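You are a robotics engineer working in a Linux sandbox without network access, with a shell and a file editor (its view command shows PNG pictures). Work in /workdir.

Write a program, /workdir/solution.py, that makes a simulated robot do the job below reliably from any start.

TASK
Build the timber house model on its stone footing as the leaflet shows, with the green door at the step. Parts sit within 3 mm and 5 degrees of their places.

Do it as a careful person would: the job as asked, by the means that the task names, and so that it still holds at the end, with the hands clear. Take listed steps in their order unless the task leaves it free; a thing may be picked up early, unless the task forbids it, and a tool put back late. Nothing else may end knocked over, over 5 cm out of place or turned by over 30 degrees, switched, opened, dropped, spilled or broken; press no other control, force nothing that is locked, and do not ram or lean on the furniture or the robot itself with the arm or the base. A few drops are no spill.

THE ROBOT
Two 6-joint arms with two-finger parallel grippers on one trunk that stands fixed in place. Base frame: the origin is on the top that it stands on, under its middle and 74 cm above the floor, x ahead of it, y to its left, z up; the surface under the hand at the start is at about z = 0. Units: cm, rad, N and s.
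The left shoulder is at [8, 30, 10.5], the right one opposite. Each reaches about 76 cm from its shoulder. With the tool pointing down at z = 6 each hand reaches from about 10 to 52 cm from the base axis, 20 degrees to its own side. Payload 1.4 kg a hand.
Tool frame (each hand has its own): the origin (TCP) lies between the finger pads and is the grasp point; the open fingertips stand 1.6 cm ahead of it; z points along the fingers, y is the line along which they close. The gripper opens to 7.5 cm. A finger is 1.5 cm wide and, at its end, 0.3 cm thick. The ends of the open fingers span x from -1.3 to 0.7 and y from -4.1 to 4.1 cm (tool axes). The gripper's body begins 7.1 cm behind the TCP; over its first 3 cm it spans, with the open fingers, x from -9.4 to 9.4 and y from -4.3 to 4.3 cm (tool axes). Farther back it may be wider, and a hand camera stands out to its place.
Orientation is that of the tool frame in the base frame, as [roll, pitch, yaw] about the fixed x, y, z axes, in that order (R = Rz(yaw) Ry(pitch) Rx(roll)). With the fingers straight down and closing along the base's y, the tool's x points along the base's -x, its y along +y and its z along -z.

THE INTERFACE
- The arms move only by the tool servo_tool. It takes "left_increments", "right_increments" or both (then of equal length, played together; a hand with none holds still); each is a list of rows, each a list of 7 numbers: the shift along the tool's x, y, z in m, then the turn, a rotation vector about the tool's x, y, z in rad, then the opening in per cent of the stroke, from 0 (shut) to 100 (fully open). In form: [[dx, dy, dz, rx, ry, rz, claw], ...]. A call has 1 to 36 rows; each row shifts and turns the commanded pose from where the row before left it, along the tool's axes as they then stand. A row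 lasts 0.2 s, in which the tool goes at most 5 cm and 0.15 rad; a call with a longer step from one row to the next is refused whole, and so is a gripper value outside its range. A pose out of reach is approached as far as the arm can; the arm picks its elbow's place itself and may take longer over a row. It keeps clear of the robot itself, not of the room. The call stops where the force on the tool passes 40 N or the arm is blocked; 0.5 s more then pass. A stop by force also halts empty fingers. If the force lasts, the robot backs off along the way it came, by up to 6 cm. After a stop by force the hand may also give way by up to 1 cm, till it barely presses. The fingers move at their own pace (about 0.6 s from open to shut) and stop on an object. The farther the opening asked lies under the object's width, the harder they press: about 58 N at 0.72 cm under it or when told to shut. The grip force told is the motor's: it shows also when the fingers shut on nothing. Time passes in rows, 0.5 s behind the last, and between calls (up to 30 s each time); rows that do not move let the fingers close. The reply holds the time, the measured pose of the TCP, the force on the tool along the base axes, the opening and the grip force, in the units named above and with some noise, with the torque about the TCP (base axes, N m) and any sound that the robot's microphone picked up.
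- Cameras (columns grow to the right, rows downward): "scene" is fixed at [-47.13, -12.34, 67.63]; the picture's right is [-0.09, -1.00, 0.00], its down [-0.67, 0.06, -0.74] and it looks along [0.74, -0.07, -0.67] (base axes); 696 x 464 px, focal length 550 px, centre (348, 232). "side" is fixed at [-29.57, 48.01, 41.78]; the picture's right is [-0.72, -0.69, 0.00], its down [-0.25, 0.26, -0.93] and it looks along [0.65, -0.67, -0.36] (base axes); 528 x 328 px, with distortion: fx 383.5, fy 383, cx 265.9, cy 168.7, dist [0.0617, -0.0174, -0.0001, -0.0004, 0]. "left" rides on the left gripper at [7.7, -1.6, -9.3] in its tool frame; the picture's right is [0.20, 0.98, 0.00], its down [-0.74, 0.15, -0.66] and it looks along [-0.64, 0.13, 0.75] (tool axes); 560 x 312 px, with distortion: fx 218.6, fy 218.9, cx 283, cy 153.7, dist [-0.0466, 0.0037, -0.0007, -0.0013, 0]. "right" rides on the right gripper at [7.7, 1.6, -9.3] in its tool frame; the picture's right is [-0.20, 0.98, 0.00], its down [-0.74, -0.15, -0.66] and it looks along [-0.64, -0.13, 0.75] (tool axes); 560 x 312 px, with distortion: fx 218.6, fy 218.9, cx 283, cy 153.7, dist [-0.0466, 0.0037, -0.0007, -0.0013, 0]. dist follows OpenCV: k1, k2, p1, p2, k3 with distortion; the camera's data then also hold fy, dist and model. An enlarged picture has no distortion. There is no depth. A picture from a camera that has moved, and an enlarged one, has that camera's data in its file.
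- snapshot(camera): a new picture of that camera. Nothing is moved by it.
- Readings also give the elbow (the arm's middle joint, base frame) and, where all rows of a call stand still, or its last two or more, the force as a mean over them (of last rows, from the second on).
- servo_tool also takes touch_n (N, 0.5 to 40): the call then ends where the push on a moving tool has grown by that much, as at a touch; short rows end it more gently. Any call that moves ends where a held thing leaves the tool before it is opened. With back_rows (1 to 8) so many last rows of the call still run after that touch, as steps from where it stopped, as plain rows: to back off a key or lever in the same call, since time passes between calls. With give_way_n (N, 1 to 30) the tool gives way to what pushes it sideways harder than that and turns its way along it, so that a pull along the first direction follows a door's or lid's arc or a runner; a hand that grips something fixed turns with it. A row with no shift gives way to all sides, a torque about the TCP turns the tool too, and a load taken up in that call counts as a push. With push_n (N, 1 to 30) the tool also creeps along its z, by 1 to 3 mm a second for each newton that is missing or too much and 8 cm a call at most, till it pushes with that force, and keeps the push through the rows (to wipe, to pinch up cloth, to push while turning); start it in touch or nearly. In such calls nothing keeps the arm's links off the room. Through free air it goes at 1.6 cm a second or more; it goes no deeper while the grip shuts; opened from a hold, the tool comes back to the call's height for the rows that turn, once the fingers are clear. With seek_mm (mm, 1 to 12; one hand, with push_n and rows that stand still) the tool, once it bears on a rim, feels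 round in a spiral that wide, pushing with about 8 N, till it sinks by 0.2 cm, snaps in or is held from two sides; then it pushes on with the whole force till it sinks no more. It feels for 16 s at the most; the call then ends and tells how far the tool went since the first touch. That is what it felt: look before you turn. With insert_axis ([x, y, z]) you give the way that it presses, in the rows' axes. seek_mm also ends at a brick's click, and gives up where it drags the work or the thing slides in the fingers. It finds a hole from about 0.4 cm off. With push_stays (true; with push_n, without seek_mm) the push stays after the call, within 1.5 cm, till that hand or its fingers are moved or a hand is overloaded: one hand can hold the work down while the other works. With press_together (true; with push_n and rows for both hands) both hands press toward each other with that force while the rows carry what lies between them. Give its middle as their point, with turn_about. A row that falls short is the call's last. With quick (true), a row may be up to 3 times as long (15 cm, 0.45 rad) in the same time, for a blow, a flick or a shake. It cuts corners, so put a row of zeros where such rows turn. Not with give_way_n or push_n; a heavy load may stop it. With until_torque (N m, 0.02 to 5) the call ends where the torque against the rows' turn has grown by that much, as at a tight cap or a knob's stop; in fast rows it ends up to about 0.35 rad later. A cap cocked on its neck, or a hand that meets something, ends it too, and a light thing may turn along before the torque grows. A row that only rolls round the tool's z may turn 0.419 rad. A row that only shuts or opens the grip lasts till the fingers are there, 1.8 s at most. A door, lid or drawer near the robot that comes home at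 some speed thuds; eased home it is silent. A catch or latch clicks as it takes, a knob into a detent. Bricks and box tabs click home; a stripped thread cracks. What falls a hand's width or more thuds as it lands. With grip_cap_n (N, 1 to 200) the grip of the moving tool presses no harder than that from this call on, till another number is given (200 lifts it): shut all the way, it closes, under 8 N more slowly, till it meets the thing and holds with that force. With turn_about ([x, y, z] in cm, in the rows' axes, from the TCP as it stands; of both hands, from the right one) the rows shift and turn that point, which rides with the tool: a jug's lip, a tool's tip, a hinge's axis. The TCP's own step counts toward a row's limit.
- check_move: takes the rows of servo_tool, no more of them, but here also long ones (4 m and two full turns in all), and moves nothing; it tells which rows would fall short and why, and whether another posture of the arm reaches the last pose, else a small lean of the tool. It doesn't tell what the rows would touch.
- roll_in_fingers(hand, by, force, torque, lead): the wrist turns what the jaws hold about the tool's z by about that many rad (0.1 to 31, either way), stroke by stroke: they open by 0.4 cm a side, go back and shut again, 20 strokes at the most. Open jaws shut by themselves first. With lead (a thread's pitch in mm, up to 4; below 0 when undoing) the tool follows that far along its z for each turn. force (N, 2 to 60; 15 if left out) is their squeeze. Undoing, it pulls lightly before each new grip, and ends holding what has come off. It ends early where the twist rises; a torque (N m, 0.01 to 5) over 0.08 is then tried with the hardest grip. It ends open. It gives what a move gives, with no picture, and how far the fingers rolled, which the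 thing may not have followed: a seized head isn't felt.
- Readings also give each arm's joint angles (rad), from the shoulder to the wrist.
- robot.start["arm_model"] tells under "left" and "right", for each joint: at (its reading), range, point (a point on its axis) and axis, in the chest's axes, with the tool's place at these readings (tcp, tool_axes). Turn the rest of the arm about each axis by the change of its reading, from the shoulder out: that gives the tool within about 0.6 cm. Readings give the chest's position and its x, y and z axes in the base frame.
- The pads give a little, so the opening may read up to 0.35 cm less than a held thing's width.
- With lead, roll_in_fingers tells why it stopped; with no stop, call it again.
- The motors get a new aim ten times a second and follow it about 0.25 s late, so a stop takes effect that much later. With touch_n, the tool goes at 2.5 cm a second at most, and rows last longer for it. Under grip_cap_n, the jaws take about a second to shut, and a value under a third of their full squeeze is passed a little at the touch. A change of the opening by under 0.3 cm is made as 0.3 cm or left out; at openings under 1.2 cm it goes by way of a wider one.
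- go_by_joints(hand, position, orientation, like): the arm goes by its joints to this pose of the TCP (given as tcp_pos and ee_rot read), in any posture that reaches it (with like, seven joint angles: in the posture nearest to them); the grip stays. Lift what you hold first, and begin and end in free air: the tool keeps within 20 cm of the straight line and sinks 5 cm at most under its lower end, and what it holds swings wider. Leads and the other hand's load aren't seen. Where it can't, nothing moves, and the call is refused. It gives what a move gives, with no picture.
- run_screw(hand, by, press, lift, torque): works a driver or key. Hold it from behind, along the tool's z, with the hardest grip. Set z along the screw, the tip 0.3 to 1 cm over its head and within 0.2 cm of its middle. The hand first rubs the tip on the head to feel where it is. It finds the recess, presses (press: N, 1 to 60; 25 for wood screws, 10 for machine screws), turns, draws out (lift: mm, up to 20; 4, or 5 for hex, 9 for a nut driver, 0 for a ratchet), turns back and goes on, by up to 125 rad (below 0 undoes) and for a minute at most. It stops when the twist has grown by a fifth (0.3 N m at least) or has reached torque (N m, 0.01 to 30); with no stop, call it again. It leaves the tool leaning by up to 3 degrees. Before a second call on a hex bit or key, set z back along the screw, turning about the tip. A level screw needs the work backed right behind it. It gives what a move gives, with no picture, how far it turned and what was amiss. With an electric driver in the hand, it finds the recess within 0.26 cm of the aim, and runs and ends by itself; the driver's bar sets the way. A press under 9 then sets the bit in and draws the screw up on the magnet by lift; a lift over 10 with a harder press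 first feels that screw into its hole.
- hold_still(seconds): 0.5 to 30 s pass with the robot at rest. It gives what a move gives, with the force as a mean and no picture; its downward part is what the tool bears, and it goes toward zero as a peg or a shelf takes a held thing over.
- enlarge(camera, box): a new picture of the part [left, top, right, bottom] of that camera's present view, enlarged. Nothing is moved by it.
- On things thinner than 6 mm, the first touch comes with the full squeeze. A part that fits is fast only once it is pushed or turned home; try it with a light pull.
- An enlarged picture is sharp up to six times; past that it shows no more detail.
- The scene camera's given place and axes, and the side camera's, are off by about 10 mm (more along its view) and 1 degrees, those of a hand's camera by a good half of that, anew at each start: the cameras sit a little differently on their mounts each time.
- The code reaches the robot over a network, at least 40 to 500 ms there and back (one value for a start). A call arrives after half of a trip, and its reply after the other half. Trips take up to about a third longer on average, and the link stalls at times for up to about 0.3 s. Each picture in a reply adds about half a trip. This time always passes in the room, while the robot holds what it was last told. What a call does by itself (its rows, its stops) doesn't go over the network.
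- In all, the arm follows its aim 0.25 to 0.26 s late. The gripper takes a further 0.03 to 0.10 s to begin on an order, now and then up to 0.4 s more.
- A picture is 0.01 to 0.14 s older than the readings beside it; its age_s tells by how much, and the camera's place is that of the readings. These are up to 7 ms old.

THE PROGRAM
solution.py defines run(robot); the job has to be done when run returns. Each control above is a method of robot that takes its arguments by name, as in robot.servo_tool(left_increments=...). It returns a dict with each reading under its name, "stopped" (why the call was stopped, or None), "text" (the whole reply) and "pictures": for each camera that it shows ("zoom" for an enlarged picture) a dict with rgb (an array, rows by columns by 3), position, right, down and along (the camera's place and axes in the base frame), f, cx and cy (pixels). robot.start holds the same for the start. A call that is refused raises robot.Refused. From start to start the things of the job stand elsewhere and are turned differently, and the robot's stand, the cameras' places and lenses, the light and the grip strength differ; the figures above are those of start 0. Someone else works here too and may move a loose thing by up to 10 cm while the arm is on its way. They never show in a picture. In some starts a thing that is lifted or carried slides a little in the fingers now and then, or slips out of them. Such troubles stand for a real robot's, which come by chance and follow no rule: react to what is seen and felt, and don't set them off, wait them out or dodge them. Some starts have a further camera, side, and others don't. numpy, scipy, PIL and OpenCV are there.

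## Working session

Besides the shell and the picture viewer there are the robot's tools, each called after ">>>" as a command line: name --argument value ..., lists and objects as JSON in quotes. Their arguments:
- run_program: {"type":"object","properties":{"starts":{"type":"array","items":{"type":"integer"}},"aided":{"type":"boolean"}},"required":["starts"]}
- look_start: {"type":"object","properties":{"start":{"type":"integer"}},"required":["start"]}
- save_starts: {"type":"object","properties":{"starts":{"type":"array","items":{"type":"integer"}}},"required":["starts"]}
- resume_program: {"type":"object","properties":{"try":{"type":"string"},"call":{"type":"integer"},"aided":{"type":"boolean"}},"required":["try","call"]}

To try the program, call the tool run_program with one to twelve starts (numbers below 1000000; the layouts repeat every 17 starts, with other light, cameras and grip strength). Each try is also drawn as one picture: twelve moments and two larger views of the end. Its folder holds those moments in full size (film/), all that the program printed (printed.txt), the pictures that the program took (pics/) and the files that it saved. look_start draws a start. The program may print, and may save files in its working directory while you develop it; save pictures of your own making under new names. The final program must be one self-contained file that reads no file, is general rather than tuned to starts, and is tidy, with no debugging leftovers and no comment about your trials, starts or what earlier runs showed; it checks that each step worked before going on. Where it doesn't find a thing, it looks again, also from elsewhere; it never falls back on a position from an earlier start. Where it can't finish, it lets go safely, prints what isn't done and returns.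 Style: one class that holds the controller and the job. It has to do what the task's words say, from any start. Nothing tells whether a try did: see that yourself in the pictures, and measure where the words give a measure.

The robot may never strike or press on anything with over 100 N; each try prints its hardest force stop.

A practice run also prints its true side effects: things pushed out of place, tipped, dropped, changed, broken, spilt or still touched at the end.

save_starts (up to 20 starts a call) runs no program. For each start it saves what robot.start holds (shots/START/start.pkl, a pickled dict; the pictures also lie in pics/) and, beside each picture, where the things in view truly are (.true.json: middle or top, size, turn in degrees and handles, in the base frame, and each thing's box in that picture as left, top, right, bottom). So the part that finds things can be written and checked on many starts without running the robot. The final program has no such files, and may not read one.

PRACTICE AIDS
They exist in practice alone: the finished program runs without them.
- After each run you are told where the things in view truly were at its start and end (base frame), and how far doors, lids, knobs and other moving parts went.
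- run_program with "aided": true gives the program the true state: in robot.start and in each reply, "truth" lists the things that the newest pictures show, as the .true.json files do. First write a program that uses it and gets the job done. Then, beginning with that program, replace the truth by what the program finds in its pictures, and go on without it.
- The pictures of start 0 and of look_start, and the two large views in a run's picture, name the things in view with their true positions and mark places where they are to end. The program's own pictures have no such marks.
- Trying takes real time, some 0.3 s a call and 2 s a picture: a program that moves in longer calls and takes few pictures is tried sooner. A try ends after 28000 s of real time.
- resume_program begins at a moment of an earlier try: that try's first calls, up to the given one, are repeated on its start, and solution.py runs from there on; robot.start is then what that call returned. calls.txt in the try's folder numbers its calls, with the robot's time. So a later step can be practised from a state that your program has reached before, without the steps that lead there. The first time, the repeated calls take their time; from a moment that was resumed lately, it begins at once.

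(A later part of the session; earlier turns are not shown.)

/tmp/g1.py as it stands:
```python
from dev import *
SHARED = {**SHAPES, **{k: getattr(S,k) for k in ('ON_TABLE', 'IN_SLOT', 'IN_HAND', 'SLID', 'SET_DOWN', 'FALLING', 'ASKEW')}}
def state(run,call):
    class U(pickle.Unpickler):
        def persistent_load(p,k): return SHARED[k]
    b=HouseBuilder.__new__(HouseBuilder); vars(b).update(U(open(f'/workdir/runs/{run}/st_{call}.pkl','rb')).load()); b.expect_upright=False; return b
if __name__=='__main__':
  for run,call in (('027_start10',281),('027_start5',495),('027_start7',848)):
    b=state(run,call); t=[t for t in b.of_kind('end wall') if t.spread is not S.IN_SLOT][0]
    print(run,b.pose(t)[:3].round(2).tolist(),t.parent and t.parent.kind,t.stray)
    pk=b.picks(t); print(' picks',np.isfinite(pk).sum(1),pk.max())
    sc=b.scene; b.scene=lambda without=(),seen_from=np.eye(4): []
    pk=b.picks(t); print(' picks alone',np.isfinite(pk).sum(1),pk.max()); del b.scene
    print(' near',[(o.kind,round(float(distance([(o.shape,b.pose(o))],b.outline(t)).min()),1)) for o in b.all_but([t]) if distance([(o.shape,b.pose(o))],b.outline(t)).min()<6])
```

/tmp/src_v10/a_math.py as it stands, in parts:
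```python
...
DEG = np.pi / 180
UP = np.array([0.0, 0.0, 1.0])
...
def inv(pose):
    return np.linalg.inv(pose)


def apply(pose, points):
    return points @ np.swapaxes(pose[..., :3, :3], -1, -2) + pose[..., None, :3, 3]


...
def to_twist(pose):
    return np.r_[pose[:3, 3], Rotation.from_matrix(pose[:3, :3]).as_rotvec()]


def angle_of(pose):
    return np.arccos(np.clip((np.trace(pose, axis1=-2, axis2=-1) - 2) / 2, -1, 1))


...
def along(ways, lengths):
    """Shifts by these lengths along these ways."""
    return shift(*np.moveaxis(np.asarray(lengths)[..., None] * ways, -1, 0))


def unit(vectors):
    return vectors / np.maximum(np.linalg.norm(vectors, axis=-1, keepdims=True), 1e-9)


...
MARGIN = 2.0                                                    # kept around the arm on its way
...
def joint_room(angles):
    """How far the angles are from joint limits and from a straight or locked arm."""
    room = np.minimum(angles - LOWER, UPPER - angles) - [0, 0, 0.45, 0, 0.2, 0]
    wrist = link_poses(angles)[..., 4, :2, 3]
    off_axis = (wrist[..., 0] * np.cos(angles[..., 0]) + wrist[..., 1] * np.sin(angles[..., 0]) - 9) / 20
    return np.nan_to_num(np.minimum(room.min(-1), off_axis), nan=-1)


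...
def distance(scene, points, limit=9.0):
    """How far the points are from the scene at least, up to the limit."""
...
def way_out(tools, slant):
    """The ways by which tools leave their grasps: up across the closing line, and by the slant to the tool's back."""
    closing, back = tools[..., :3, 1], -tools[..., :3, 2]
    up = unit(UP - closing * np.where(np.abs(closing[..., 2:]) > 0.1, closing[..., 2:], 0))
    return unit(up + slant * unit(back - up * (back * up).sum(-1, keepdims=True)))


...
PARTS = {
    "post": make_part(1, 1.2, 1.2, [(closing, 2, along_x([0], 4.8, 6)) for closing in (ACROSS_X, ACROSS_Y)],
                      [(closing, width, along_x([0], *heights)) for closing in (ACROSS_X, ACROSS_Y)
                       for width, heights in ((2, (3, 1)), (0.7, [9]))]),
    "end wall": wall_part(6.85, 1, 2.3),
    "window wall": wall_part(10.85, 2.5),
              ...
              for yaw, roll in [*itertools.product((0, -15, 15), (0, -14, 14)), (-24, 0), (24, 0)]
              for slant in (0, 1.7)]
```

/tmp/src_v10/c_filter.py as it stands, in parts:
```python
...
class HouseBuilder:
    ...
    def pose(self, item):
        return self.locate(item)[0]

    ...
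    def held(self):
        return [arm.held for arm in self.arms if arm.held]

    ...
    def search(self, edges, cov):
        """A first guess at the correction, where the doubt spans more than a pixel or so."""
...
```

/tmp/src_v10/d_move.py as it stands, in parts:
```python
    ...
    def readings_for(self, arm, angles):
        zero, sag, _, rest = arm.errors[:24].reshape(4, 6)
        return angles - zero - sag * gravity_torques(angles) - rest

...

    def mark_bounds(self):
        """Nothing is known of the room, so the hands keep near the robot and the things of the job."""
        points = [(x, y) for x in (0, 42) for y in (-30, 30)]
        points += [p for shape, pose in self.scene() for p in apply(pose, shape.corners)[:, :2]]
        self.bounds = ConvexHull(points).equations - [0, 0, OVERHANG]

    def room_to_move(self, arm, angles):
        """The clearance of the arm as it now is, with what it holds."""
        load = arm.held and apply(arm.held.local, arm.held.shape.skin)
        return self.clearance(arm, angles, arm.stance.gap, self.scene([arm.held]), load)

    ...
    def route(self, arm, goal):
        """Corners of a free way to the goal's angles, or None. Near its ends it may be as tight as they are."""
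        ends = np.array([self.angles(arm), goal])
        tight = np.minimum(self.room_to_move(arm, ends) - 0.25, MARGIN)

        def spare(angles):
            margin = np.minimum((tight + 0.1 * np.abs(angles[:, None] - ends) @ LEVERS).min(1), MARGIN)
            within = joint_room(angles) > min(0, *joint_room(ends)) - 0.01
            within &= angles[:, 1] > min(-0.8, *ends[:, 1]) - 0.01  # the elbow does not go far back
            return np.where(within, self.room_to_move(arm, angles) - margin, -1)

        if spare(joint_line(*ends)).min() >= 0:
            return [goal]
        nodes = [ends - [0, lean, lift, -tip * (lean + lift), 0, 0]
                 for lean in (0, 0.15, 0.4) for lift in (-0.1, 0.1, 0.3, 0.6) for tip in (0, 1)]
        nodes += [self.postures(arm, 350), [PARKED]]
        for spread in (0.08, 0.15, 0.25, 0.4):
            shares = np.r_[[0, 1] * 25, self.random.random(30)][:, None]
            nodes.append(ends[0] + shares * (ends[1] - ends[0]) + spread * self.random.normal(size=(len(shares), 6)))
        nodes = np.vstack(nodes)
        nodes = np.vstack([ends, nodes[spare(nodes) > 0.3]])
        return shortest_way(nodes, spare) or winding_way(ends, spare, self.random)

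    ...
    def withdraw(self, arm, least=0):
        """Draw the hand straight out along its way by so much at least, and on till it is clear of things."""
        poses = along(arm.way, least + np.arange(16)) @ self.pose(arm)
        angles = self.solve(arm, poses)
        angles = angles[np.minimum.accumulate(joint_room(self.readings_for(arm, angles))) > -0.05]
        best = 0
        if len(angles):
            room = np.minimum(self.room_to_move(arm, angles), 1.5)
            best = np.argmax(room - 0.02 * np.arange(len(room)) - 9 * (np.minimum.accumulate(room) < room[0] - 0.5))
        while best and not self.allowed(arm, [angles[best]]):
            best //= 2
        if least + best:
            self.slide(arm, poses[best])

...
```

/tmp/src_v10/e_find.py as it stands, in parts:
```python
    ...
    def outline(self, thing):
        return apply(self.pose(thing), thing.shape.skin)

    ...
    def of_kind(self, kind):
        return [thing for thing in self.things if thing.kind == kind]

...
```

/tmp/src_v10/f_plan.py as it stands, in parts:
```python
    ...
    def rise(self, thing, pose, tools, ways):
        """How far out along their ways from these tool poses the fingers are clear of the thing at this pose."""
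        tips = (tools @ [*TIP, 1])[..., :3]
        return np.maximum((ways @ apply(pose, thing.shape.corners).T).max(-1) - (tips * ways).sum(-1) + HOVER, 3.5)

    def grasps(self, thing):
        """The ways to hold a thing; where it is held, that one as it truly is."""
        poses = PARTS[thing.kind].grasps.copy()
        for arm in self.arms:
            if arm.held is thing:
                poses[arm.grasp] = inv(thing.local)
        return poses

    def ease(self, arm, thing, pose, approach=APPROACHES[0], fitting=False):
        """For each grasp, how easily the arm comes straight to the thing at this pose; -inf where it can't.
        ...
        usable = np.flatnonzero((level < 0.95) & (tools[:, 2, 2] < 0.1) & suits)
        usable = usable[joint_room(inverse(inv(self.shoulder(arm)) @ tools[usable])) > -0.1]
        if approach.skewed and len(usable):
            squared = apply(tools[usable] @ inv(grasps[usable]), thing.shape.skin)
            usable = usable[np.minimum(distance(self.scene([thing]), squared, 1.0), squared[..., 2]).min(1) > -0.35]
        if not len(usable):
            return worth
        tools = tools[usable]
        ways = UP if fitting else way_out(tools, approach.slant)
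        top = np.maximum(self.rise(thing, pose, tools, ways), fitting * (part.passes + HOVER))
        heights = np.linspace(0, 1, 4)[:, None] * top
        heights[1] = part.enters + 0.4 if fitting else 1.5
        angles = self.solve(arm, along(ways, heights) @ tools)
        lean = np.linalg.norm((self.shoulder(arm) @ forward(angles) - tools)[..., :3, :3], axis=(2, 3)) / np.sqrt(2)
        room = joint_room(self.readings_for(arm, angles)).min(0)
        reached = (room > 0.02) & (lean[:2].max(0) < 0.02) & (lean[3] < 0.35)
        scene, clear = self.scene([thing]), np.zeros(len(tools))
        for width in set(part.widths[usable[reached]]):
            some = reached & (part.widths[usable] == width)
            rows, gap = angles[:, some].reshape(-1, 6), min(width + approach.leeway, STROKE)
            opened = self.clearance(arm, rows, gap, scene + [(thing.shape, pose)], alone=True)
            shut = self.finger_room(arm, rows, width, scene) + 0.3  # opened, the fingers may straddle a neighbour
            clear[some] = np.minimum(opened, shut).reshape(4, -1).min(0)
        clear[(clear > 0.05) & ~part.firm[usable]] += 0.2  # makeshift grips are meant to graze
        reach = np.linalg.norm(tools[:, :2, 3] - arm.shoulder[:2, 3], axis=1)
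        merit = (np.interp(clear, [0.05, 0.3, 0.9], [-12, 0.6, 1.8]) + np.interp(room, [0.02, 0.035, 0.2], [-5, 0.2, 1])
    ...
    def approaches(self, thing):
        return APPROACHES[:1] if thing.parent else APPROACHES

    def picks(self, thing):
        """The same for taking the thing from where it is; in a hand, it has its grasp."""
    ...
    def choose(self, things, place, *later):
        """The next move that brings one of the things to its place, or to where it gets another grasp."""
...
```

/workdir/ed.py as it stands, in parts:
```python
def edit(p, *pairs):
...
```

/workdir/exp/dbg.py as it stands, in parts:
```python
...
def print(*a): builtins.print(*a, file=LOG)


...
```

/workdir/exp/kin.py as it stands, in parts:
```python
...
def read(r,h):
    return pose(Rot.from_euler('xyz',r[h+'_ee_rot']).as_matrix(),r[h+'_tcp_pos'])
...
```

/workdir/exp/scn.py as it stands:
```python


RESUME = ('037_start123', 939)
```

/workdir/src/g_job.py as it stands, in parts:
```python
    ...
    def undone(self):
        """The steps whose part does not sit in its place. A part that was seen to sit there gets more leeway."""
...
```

View /workdir/v/a.png

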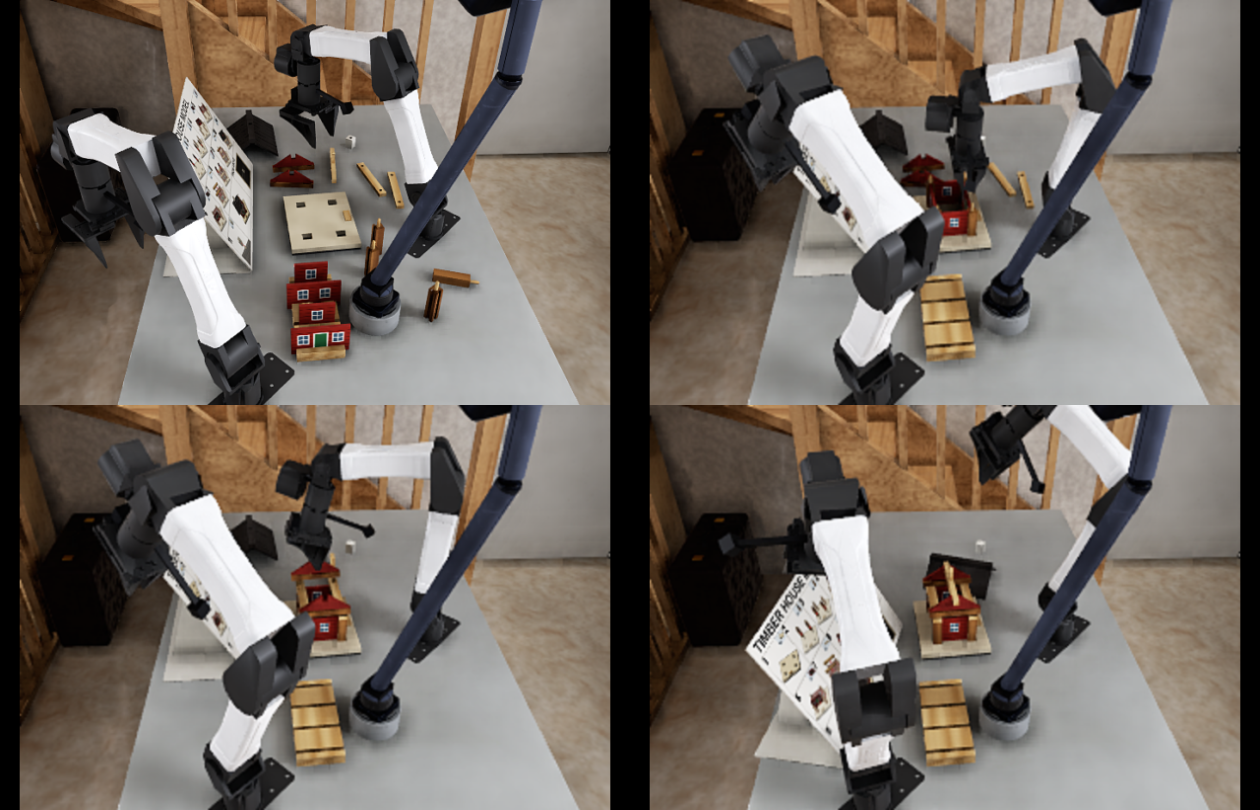

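```bash
cd /workdir; cat > /tmp/c5.py <<'E'
import sys; sys.path.insert(0,'/tmp')
from g1 import *
import re
b=state('039_start153',975); t=b.of_kind('roof')[0]; L=b.of_kind('leaflet')[0]; way=unit(np.array([-0.67,0.55,0.51]))
print([ (h,round(float(distance([(L.shape,b.pose(L))],b.outline(t)+h*way).min()),1)) for h in range(0,28,2)])
steps=b.undone(); p=b.choose([t],steps[0][1]); print(p.worth,p.index, b.rise(t,b.pose(t),b.pose(t)@p.grasp,way))
for d in sorted(glob.glob('/workdir/runs/0[23][0-9]_start*')):
    calls=sorted(int(re.search(r'st_(\d+)',f)[1]) for f in glob.glob(d+'/st_*.pkl'))
    if len(calls)<20 or int(d.split('/')[-1][:3])<29: continue
    out=[]
    try:
        A,B=[state(d.split('/')[-1],c) for c in (calls[1],calls[-1])]
        for k in ('leaflet','rack'):
            a,c=[inv(s.pose(s.things[0]))@s.pose(s.of_kind(k)[0]) for s in (A,B)]; a2,c2=[s.pose(s.of_kind(k)[0]) for s in (A,B)]
            m=min(np.linalg.norm((a-c)[:2,3]),np.linalg.norm((a2-c2)[:2,3]))
            if m>0.8: out.append((k,round(float(m),1),round(float(angle_of(inv(a2)@c2)/DEG))))
    except Exception as e: out.append(repr(e)[:50])
    n=len(re.findall(r"doubt \[[^\n]*leaflet",open(d+'/log.txt').read()))
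    if out or n: print(d.split('/')[-1],int(d.split('start')[1])%17,out,n)
E
./py /tmp/c5.py
```

```text
[(0, 3.5), (2, 1.7), (4, 0.2), (6, -0.0), (8, 0.1), (10, -0.1), (12, 0.1), (14, 0.2), (16, -0.1), (18, -0.1), (20, -0.1), (22, -0.1), (24, -0.1), (26, 0.4)]
-3.2794476418534586 451 5.1657273292164545
029_start68 0 [('leaflet', 1.0, 7)] 1
029_start75 7 [] 1
032_start102 0 [('leaflet', 1.8, 1)] 1
032_start119 0 [('leaflet', 1.6, 1)] 1
039_start153 0 [('leaflet', 21.9, 14)] 2
```

```bash
cd /workdir; cat > /tmp/e.py <<'E'
from ed import edit
edit('src/f_plan.py',
("        ways = UP if fitting else way_out(tools, approach.slant)\n",
 "        ways = np.tile(UP, (len(tools), 1)) if fitting else way_out(tools, approach.slant)\n"),
("        scene, clear = self.scene([thing]), np.zeros(len(tools))\n",
'''        aslant = reached & (ways[:, 2] < 0.99)
        reached[aslant] = ~self.sweeps(thing, along(ways[aslant], heights[:, aslant]) @ pose)[-1]
        scene, clear = self.scene([thing]), np.zeros(len(tools))
'''))
edit('src/d_move.py',
("    def mark_bounds(self):",
'''    def sweeps(self, thing, poses):
        """For each of a thing's poses along a way, whether it has by then closed in on another thing."""
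        room = distance(self.scene([thing]), apply(poses, thing.shape.skin), 0.7).min(-1)
        return np.minimum.accumulate(room) < room[0] - 0.1

    def mark_bounds(self):'''),
('''            best = np.argmax(room - 0.02 * np.arange(len(room)) - 9 * (np.minimum.accumulate(room) < room[0] - 0.5))
''','''            blocked = np.minimum.accumulate(room) < room[0] - 0.5
            if arm.held and arm.way[2] < 0.99:
                blocked |= self.sweeps(arm.held, poses[:len(room)] @ arm.held.local)
            best = np.argmax(room - 0.02 * np.arange(len(room)) - 9 * blocked)
'''),
('''        tight = np.minimum(self.room_to_move(arm, ends) - 0.25, MARGIN)
''','''        tight = np.minimum(self.room_to_move(arm, ends) - 0.25, MARGIN)
        bias = (self.readings_for(arm, ends) - ends).mean(0)
'''),
("            within = joint_room(angles) > min(0, *joint_room(ends)) - 0.01\n",
 "            within = joint_room(angles + bias) > min(0, *joint_room(ends + bias)) - 0.01\n"))
edit('src/a_math.py',
("              for slant in (0, 1.7)]","              for slant in ((0, 1.7) if yaw or roll else (0, 0.6, 1.7))]"))
E
./py /tmp/e.py; ./mk; cat > /tmp/c6.py <<'E'
import sys; sys.path.insert(0,'/tmp')
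from g1 import *
import re, multiprocessing as mp
cs=[]
for d in sorted(glob.glob('/workdir/runs/03[1279]_start*')+glob.glob('/workdir/runs/029_start*')):
    if int(d.split('start')[1])%17 not in (0,14): continue
    log=open(d+'/log.txt').read()
    m=re.search(r'=== call (\d+)[^\n]*\nPLAN 2 roof pick (\w+) (\S+) \[([^\]]*)\] ([^\n]*)\n +approach ([^\n]*)',log) or re.search(r'=== call (\d+)[^\n]*\nPLAN 2 roof pick (\w+) (\S+) \[([^\]]*)\] ([^\n]*)()',log)
    if m: cs.append((d.split('/')[-1],int(m[1]),m[3],m[5],m[6]))
def one(c):
    b=state(c[0],c[1]); steps=b.undone(); t=b.of_kind('roof')[0]; t0=time.time()
    try: p=b.choose([t],steps[0][1])
    except RuntimeError: return c,None
    ap=max(b.approaches(t),key=lambda one:b.ease(p.arm,t,b.pose(t),one)[p.index])
    return c,(round(float(p.worth),1),'direct' if p.parent else 'handover' if p.taker else 'stop',ap.slant,(to_twist(ap.skew)[3:]/DEG).round(),bool(PARTS['roof'].firm[p.index]),np.isfinite(b.picks(t)).sum(),round(time.time()-t0))
if __name__=='__main__':
  for c,r in mp.Pool(2).map(one,cs,1): print(int(c[0].split('start')[1])%17,c,r)
E
./py /tmp/c6.py
```

```text
0 ('029_start68', 873, '-3.0', '[ 42. -30.   0.] ', '') (-2.0, 'stop', 0.6, array([0., 0., 0.]), True, np.int64(15), 9)
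0 ('031_start85', 944, '-1.0', '[ 45. -30.   0.] ', '') (-1.3, 'stop', 0, array([0., 0., 0.]), True, np.int64(15), 6)
14 ('031_start99', 772, '-3.3', '[ 42. -37.   0.] ', '') (-3.2, 'direct', 0, array([ 0.,  0., 15.]), True, np.int64(15), 10)
0 ('032_start102', 1025, '-3.0', '[ 38. -36.   0.] ', '') (-2.0, 'stop', 0.6, array([0., 0., 0.]), True, np.int64(11), 6)
0 ('032_start119', 919, '-2.6', '[ 43. -34.   0.] ', '') (-1.9, 'stop', 0.6, array([0., 0., 0.]), True, np.int64(15), 11)
14 ('037_start133', 825, '-3.4', 'direct ', '0 [ 0.  0. 15.] True') (-3.4, 'direct', 0, array([ 0.,  0., 15.]), True, np.int64(15), 7)
0 ('037_start136', 792, '-1.9', '[ 49. -32.   0.] ', '0 [0. 0. 0.] True') (-1.9, 'stop', 0.6, array([0., 0., 0.]), True, np.int64(17), 8)
14 ('039_start150', 783, '-3.4', 'direct ', '0 [ 0.  0. 15.] True') (-3.4, 'direct', 0, array([ 0.,  0., 15.]), True, np.int64(15), 11)
0 ('039_start153', 975, '-3.3', '[ 45. -30.   0.] ', '1.7 [0. 0. 0.] True') (-2.3, 'stop', 0.6, array([0., 0., 0.]), True, np.int64(14), 6)
```

```bash
cd /workdir; printf "\n\nRESUME = ('039_start153', 975)\n" > exp/scn.py; ./mk scn
```

```text
(no output)
```

>>> resume_program --try "039_start153" --call 975

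```text
start 153: the program ran to its end; ended at 1745 s after 182 calls; force stops 0; side effects: none; picture: runs/040_start153/film.png
truly, at the start (base frame, cm): stone footing middle [26.8, -14.1, 1.3], turned -40.0 degrees; corner post middle [10.8, -15.2, 4.9], turned -28.0 degrees; corner post middle [-7.4, -19.5, 1.0], turned -59.0 degrees; corner post middle [7.3, -8.6, 4.9], turned -19.0 degrees; corner post middle [-8.7, -7.5, 4.9], turned 81.0 degrees; window wall middle [10.4, 6.6, 3.9], turned 48.0 degrees; end wall middle [14.5, 3.0, 3.9], turned 48.0 degrees; end wall middle [6.3, 10.3, 3.9], turned 48.0 degrees; door wall middle [2.2, 13.9, 3.9], turned 48.0 degrees; wall plate middle [28.9, -37.5, 0.5], turned -29.0 degrees; wall plate middle [21.3, -38.1, 0.5], turned -46.0 degrees; gable middle [43.3, -21.4, 2.3], turned -50.0 degrees; gable middle [48.3, -27.3, 2.3], turned -39.0 degrees; ridge beam middle [40.3, -34.9, 2.6], turned -48.0 degrees; roof middle [67.1, -28.9, 3.2], turned -39.0 degrees; chimney middle [44.1, -47.4, 1.5], turned -79.0 degrees
truly, at the end (base frame, cm): stone footing middle [26.8, -14.1, 1.3], turned -40.0 degrees; corner post middle [24.8, -7.1, 5.7], turned -130.0 degrees; corner post middle [28.8, -21.0, 5.7], turned 50.0 degrees; corner post middle [34.0, -14.9, 5.7], turned 140.0 degrees; corner post middle [19.6, -13.3, 5.7], turned -40.0 degrees; window wall middle [29.5, -11.0, 5.3], turned 140.0 degrees; end wall middle [31.4, -17.9, 5.3], turned 50.0 degrees; end wall middle [22.3, -10.2, 5.3], turned 50.0 degrees; door wall middle [24.2, -17.1, 5.3], turned -40.0 degrees; wall plate middle [24.2, -17.1, 9.1], turned 140.0 degrees; wall plate middle [29.4, -10.9, 9.1], turned 140.0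 degrees; gable middle [22.2, -10.2, 11.9], turned -40.0 degrees; gable middle [31.4, -17.9, 11.9], turned -40.0 degrees; ridge beam middle [26.8, -14.0, 15.0], turned -40.0 degrees; roof middle [26.8, -14.0, 13.0], turned -40.0 degrees; chimney middle [26.8, -13.9, 17.7], turned -40.0 degrees
The house is built. END troubles 0 call 1157 clock 1745 cpu 57
```

```bash
cd /workdir; grep -E "^PLAN|^TROUBLE|^REVIEW|doubt|approach|picked" runs/040_start153/log.txt | cut -c1-150; ls runs/040_start153/film
```

```text
PLAN 2 roof pick right -2.3 [ 66.9 -28.4  -0. ] [ 45. -30.   0.] 
   approach 0.6 [0. 0. 0.] True
   picked 0.12 1.72 [-0.4   0.33  0.86]
PLAN 2 roof place right -3.7 [ 64.6 -26.4   1.2] [ 40. -28.   0.] 
PLAN 2 roof pick right 5.0 [ 40.  -28.2  -0. ] direct 
   approach 0 [0. 0. 0.] True
   picked -0.04 1.76 [0. 0. 1.]
PLAN 2 roof place right 1.7 [ 39.4 -28.3   2.2] direct 
PLAN 1 chimney pick right 7.6 [ 43.9 -46.9   0. ] direct 
   approach 0 [0. 0. 0.] True
   picked -0.27 2.11 [0. 0. 1.]
PLAN 1 chimney place right 3.8 [ 43.4 -46.7   2.3] direct 
00_0s.png
01_42s.png
02_98s.png
03_173s.png
04_252s.png
05_406s.png
06_596s.png
07_914s.png
08_1069s.png
09_1255s.png
10_1547s.png
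11_1745s.png
```

View /workdir/runs/040_start153/film.png

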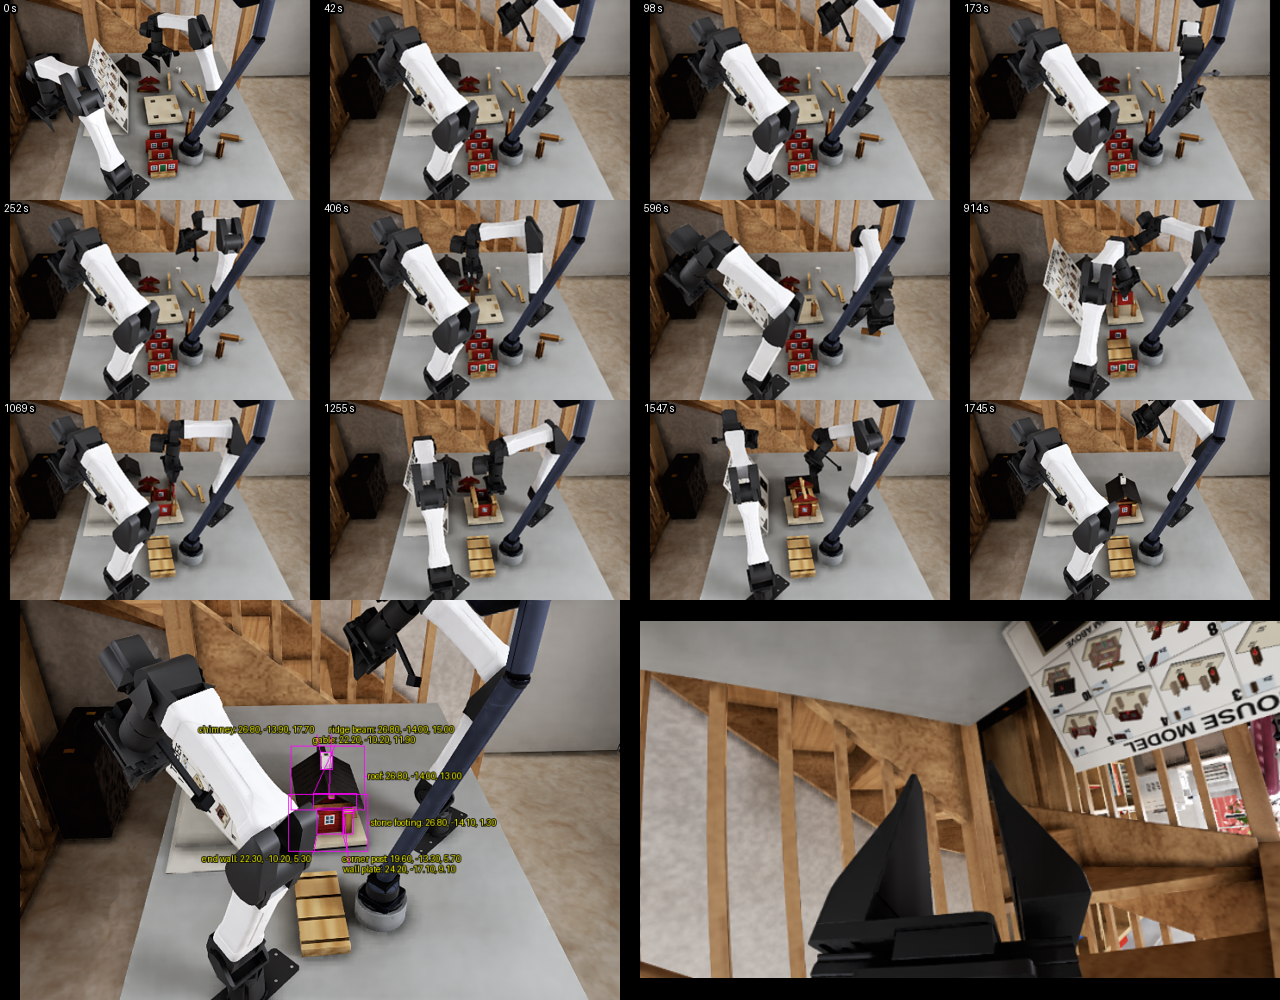

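```bash
cd /workdir; sed -n 1,32p runs/040_start153/log.txt | cut -c1-170; ls runs/040_start153/*.pkl; grep -n -E "^ *(98[5-9]|99[0-9]) " runs/040_start153/calls.txt | cut -c1-200 | head -20
```

```text
=== call 975 clock 0 cpu 3
PLAN 2 roof pick right -2.3 [ 66.9 -28.4  -0. ] [ 45. -30.   0.] 
   approach 0.6 [0. 0. 0.] True
      [d172 c983] 
   hover 19.5 0.66
      [d173 c984] 
   hover 15.7 0.94
      steered 0.12 [-1.  0.  2.  0. -4. -2.]
      [d174 c989] 
   hover 17.0 0.97
      steered 0.1 [-0. -0.  4. -2. -3. -1.]
   picked 0.12 1.72 [-0.4   0.33  0.86]
      [d175 c995] 
=== call 995 clock 1529 cpu 14
PLAN 2 roof place right -3.7 [ 64.6 -26.4   1.2] [ 40. -28.   0.] 
      [d176 c1001] 
      [d177 c1005] 
   misfit [1.06 1.49 2.64] 75.7 0.97 [ 1.1 -1.2 -1.7]
      steered 0.39 [-2. -3.  7.  3.  5.  2.]
      [d178 c1015] 
   misfit [0.42 0.21 0.44] 71.2 0.96 [-0.9 -0.3 -0.5]
      [d179 c1020] 
   misfit [0.28 0.01 0.33] 66.1 0.96 [ 0.5 -0.1  2.9]
      [d180 c1026] 
   released [ 0.25  0.05 -0.   -0.   -0.   -0.01] 73.8 0.96
=== call 1026 clock 1574 cpu 25
PLAN 2 roof pick right 5.0 [ 40.  -28.2  -0. ] direct 
   approach 0 [0. 0. 0.] True
      [d181 c1034] 
   hover 35.2 0.97
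      [d182 c1035] 
   hover 11.0 0.94
runs/040_start153/st_1026.pkl
runs/040_start153/st_1046.pkl
runs/040_start153/st_1100.pkl
runs/040_start153/st_1120.pkl
runs/040_start153/st_1153.pkl
runs/040_start153/st_975.pkl
runs/040_start153/st_995.pkl
985:985 1516.5 s servo_tool
986:986 1518.5 s servo_tool
987:987 1520.5 s servo_tool
988:988 1522.5 s servo_tool
989:989 1522.6 s enlarge
990:990 1524.8 s servo_tool
991:991 1526.3 s servo_tool
992:992 1528.6 s servo_tool
993:993 1528.7 s enlarge
994:994 1528.8 s enlarge
995:995 1529.0 s enlarge
996:996 1536.5 s check_move
997:997 1541.3 s servo_tool
998:998 1541.8 s check_move
999:999 1547.2 s servo_tool
```

```bash
cd /workdir; ./mk; cat > /tmp/c7.py <<'E'
import sys; sys.path.insert(0,'/tmp')
from g1 import *
b=state('040_start153',995); t=b.held()[0]; a=t.parent
print('tool',b.pose(a)[:3].round(2).tolist(),'\nroof',b.pose(t)[:3].round(2).tolist(),'lowest',b.outline(t)[:,2].min())
print('read',a.stance.read,'aim',a.aim,'force',a.force, 'room',joint_room(a.stance.read))
b0=state('040_start153',975); t0=b0.of_kind('roof')[0]; g=PARTS['roof'].grasps[a.grasp]; print('grasp tool',(b0.pose(t0)@g)[:3,3],'slide',to_twist(t.local@g), 'rise',b0.rise(t0,b0.pose(t0),b0.pose(t0)@g,a.way))
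E
./py /tmp/c7.py; ./show 040_start153:175
```

```text
tool [[-0.64, 0.63, 0.44, 60.25], [0.5, 0.78, -0.39, -22.55], [-0.59, -0.03, -0.81, 8.36]] 
roof [[-0.77, -0.63, 0.04, 64.63], [0.63, -0.78, 0.0, -26.38], [0.03, 0.03, 1.0, 1.23]] lowest 0.7587692389358951
read [0.22 0.93 0.68 1.11 0.49 0.86] aim [0.21 0.9  0.64 1.12 0.5  0.85] force [ 0.7 -1.  -1.3] room 0.19700011156357727
grasp tool [ 62.28 -24.56   6.73] slide [0.13 0.01 0.17 0.   0.01 0.  ] rise 4.094186327709905
```

View /workdir/v/a.png

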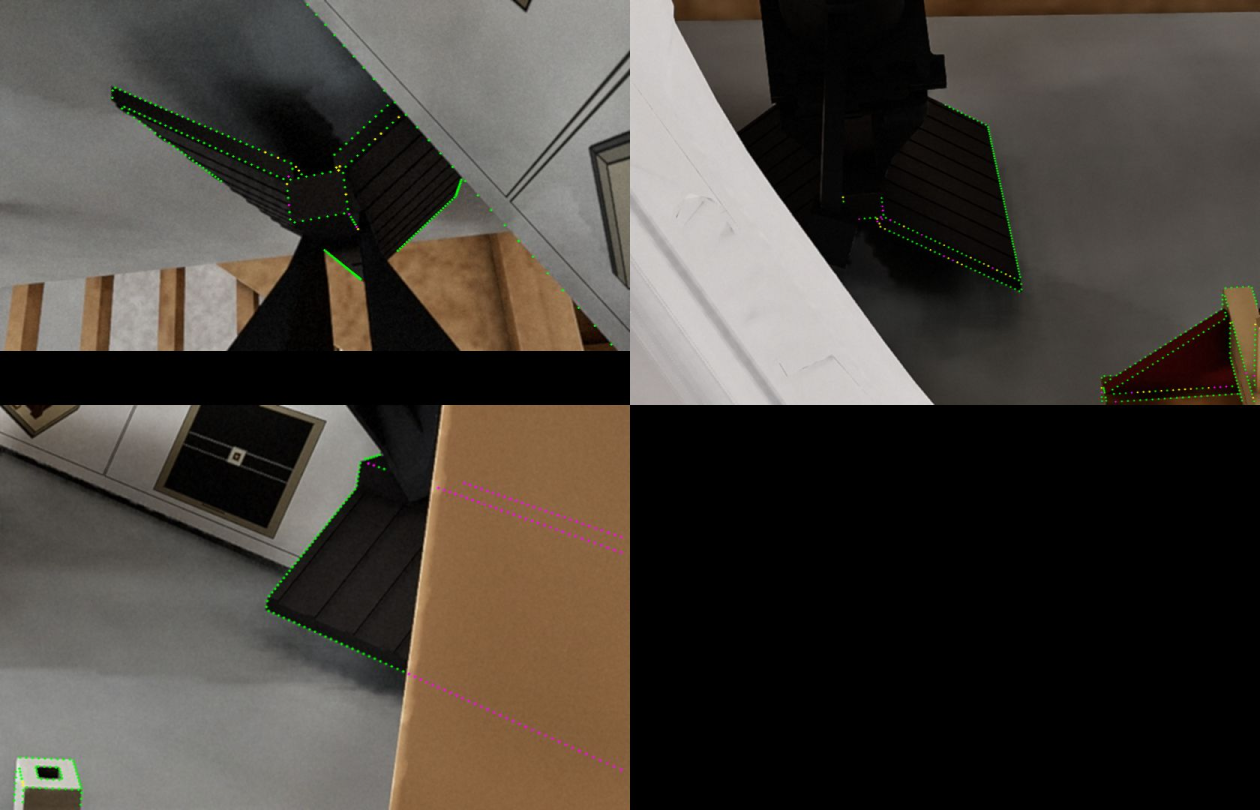

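```bash
cd /workdir; ./mk; cp -r src /tmp/src_v11
```

```text
(no output)
```

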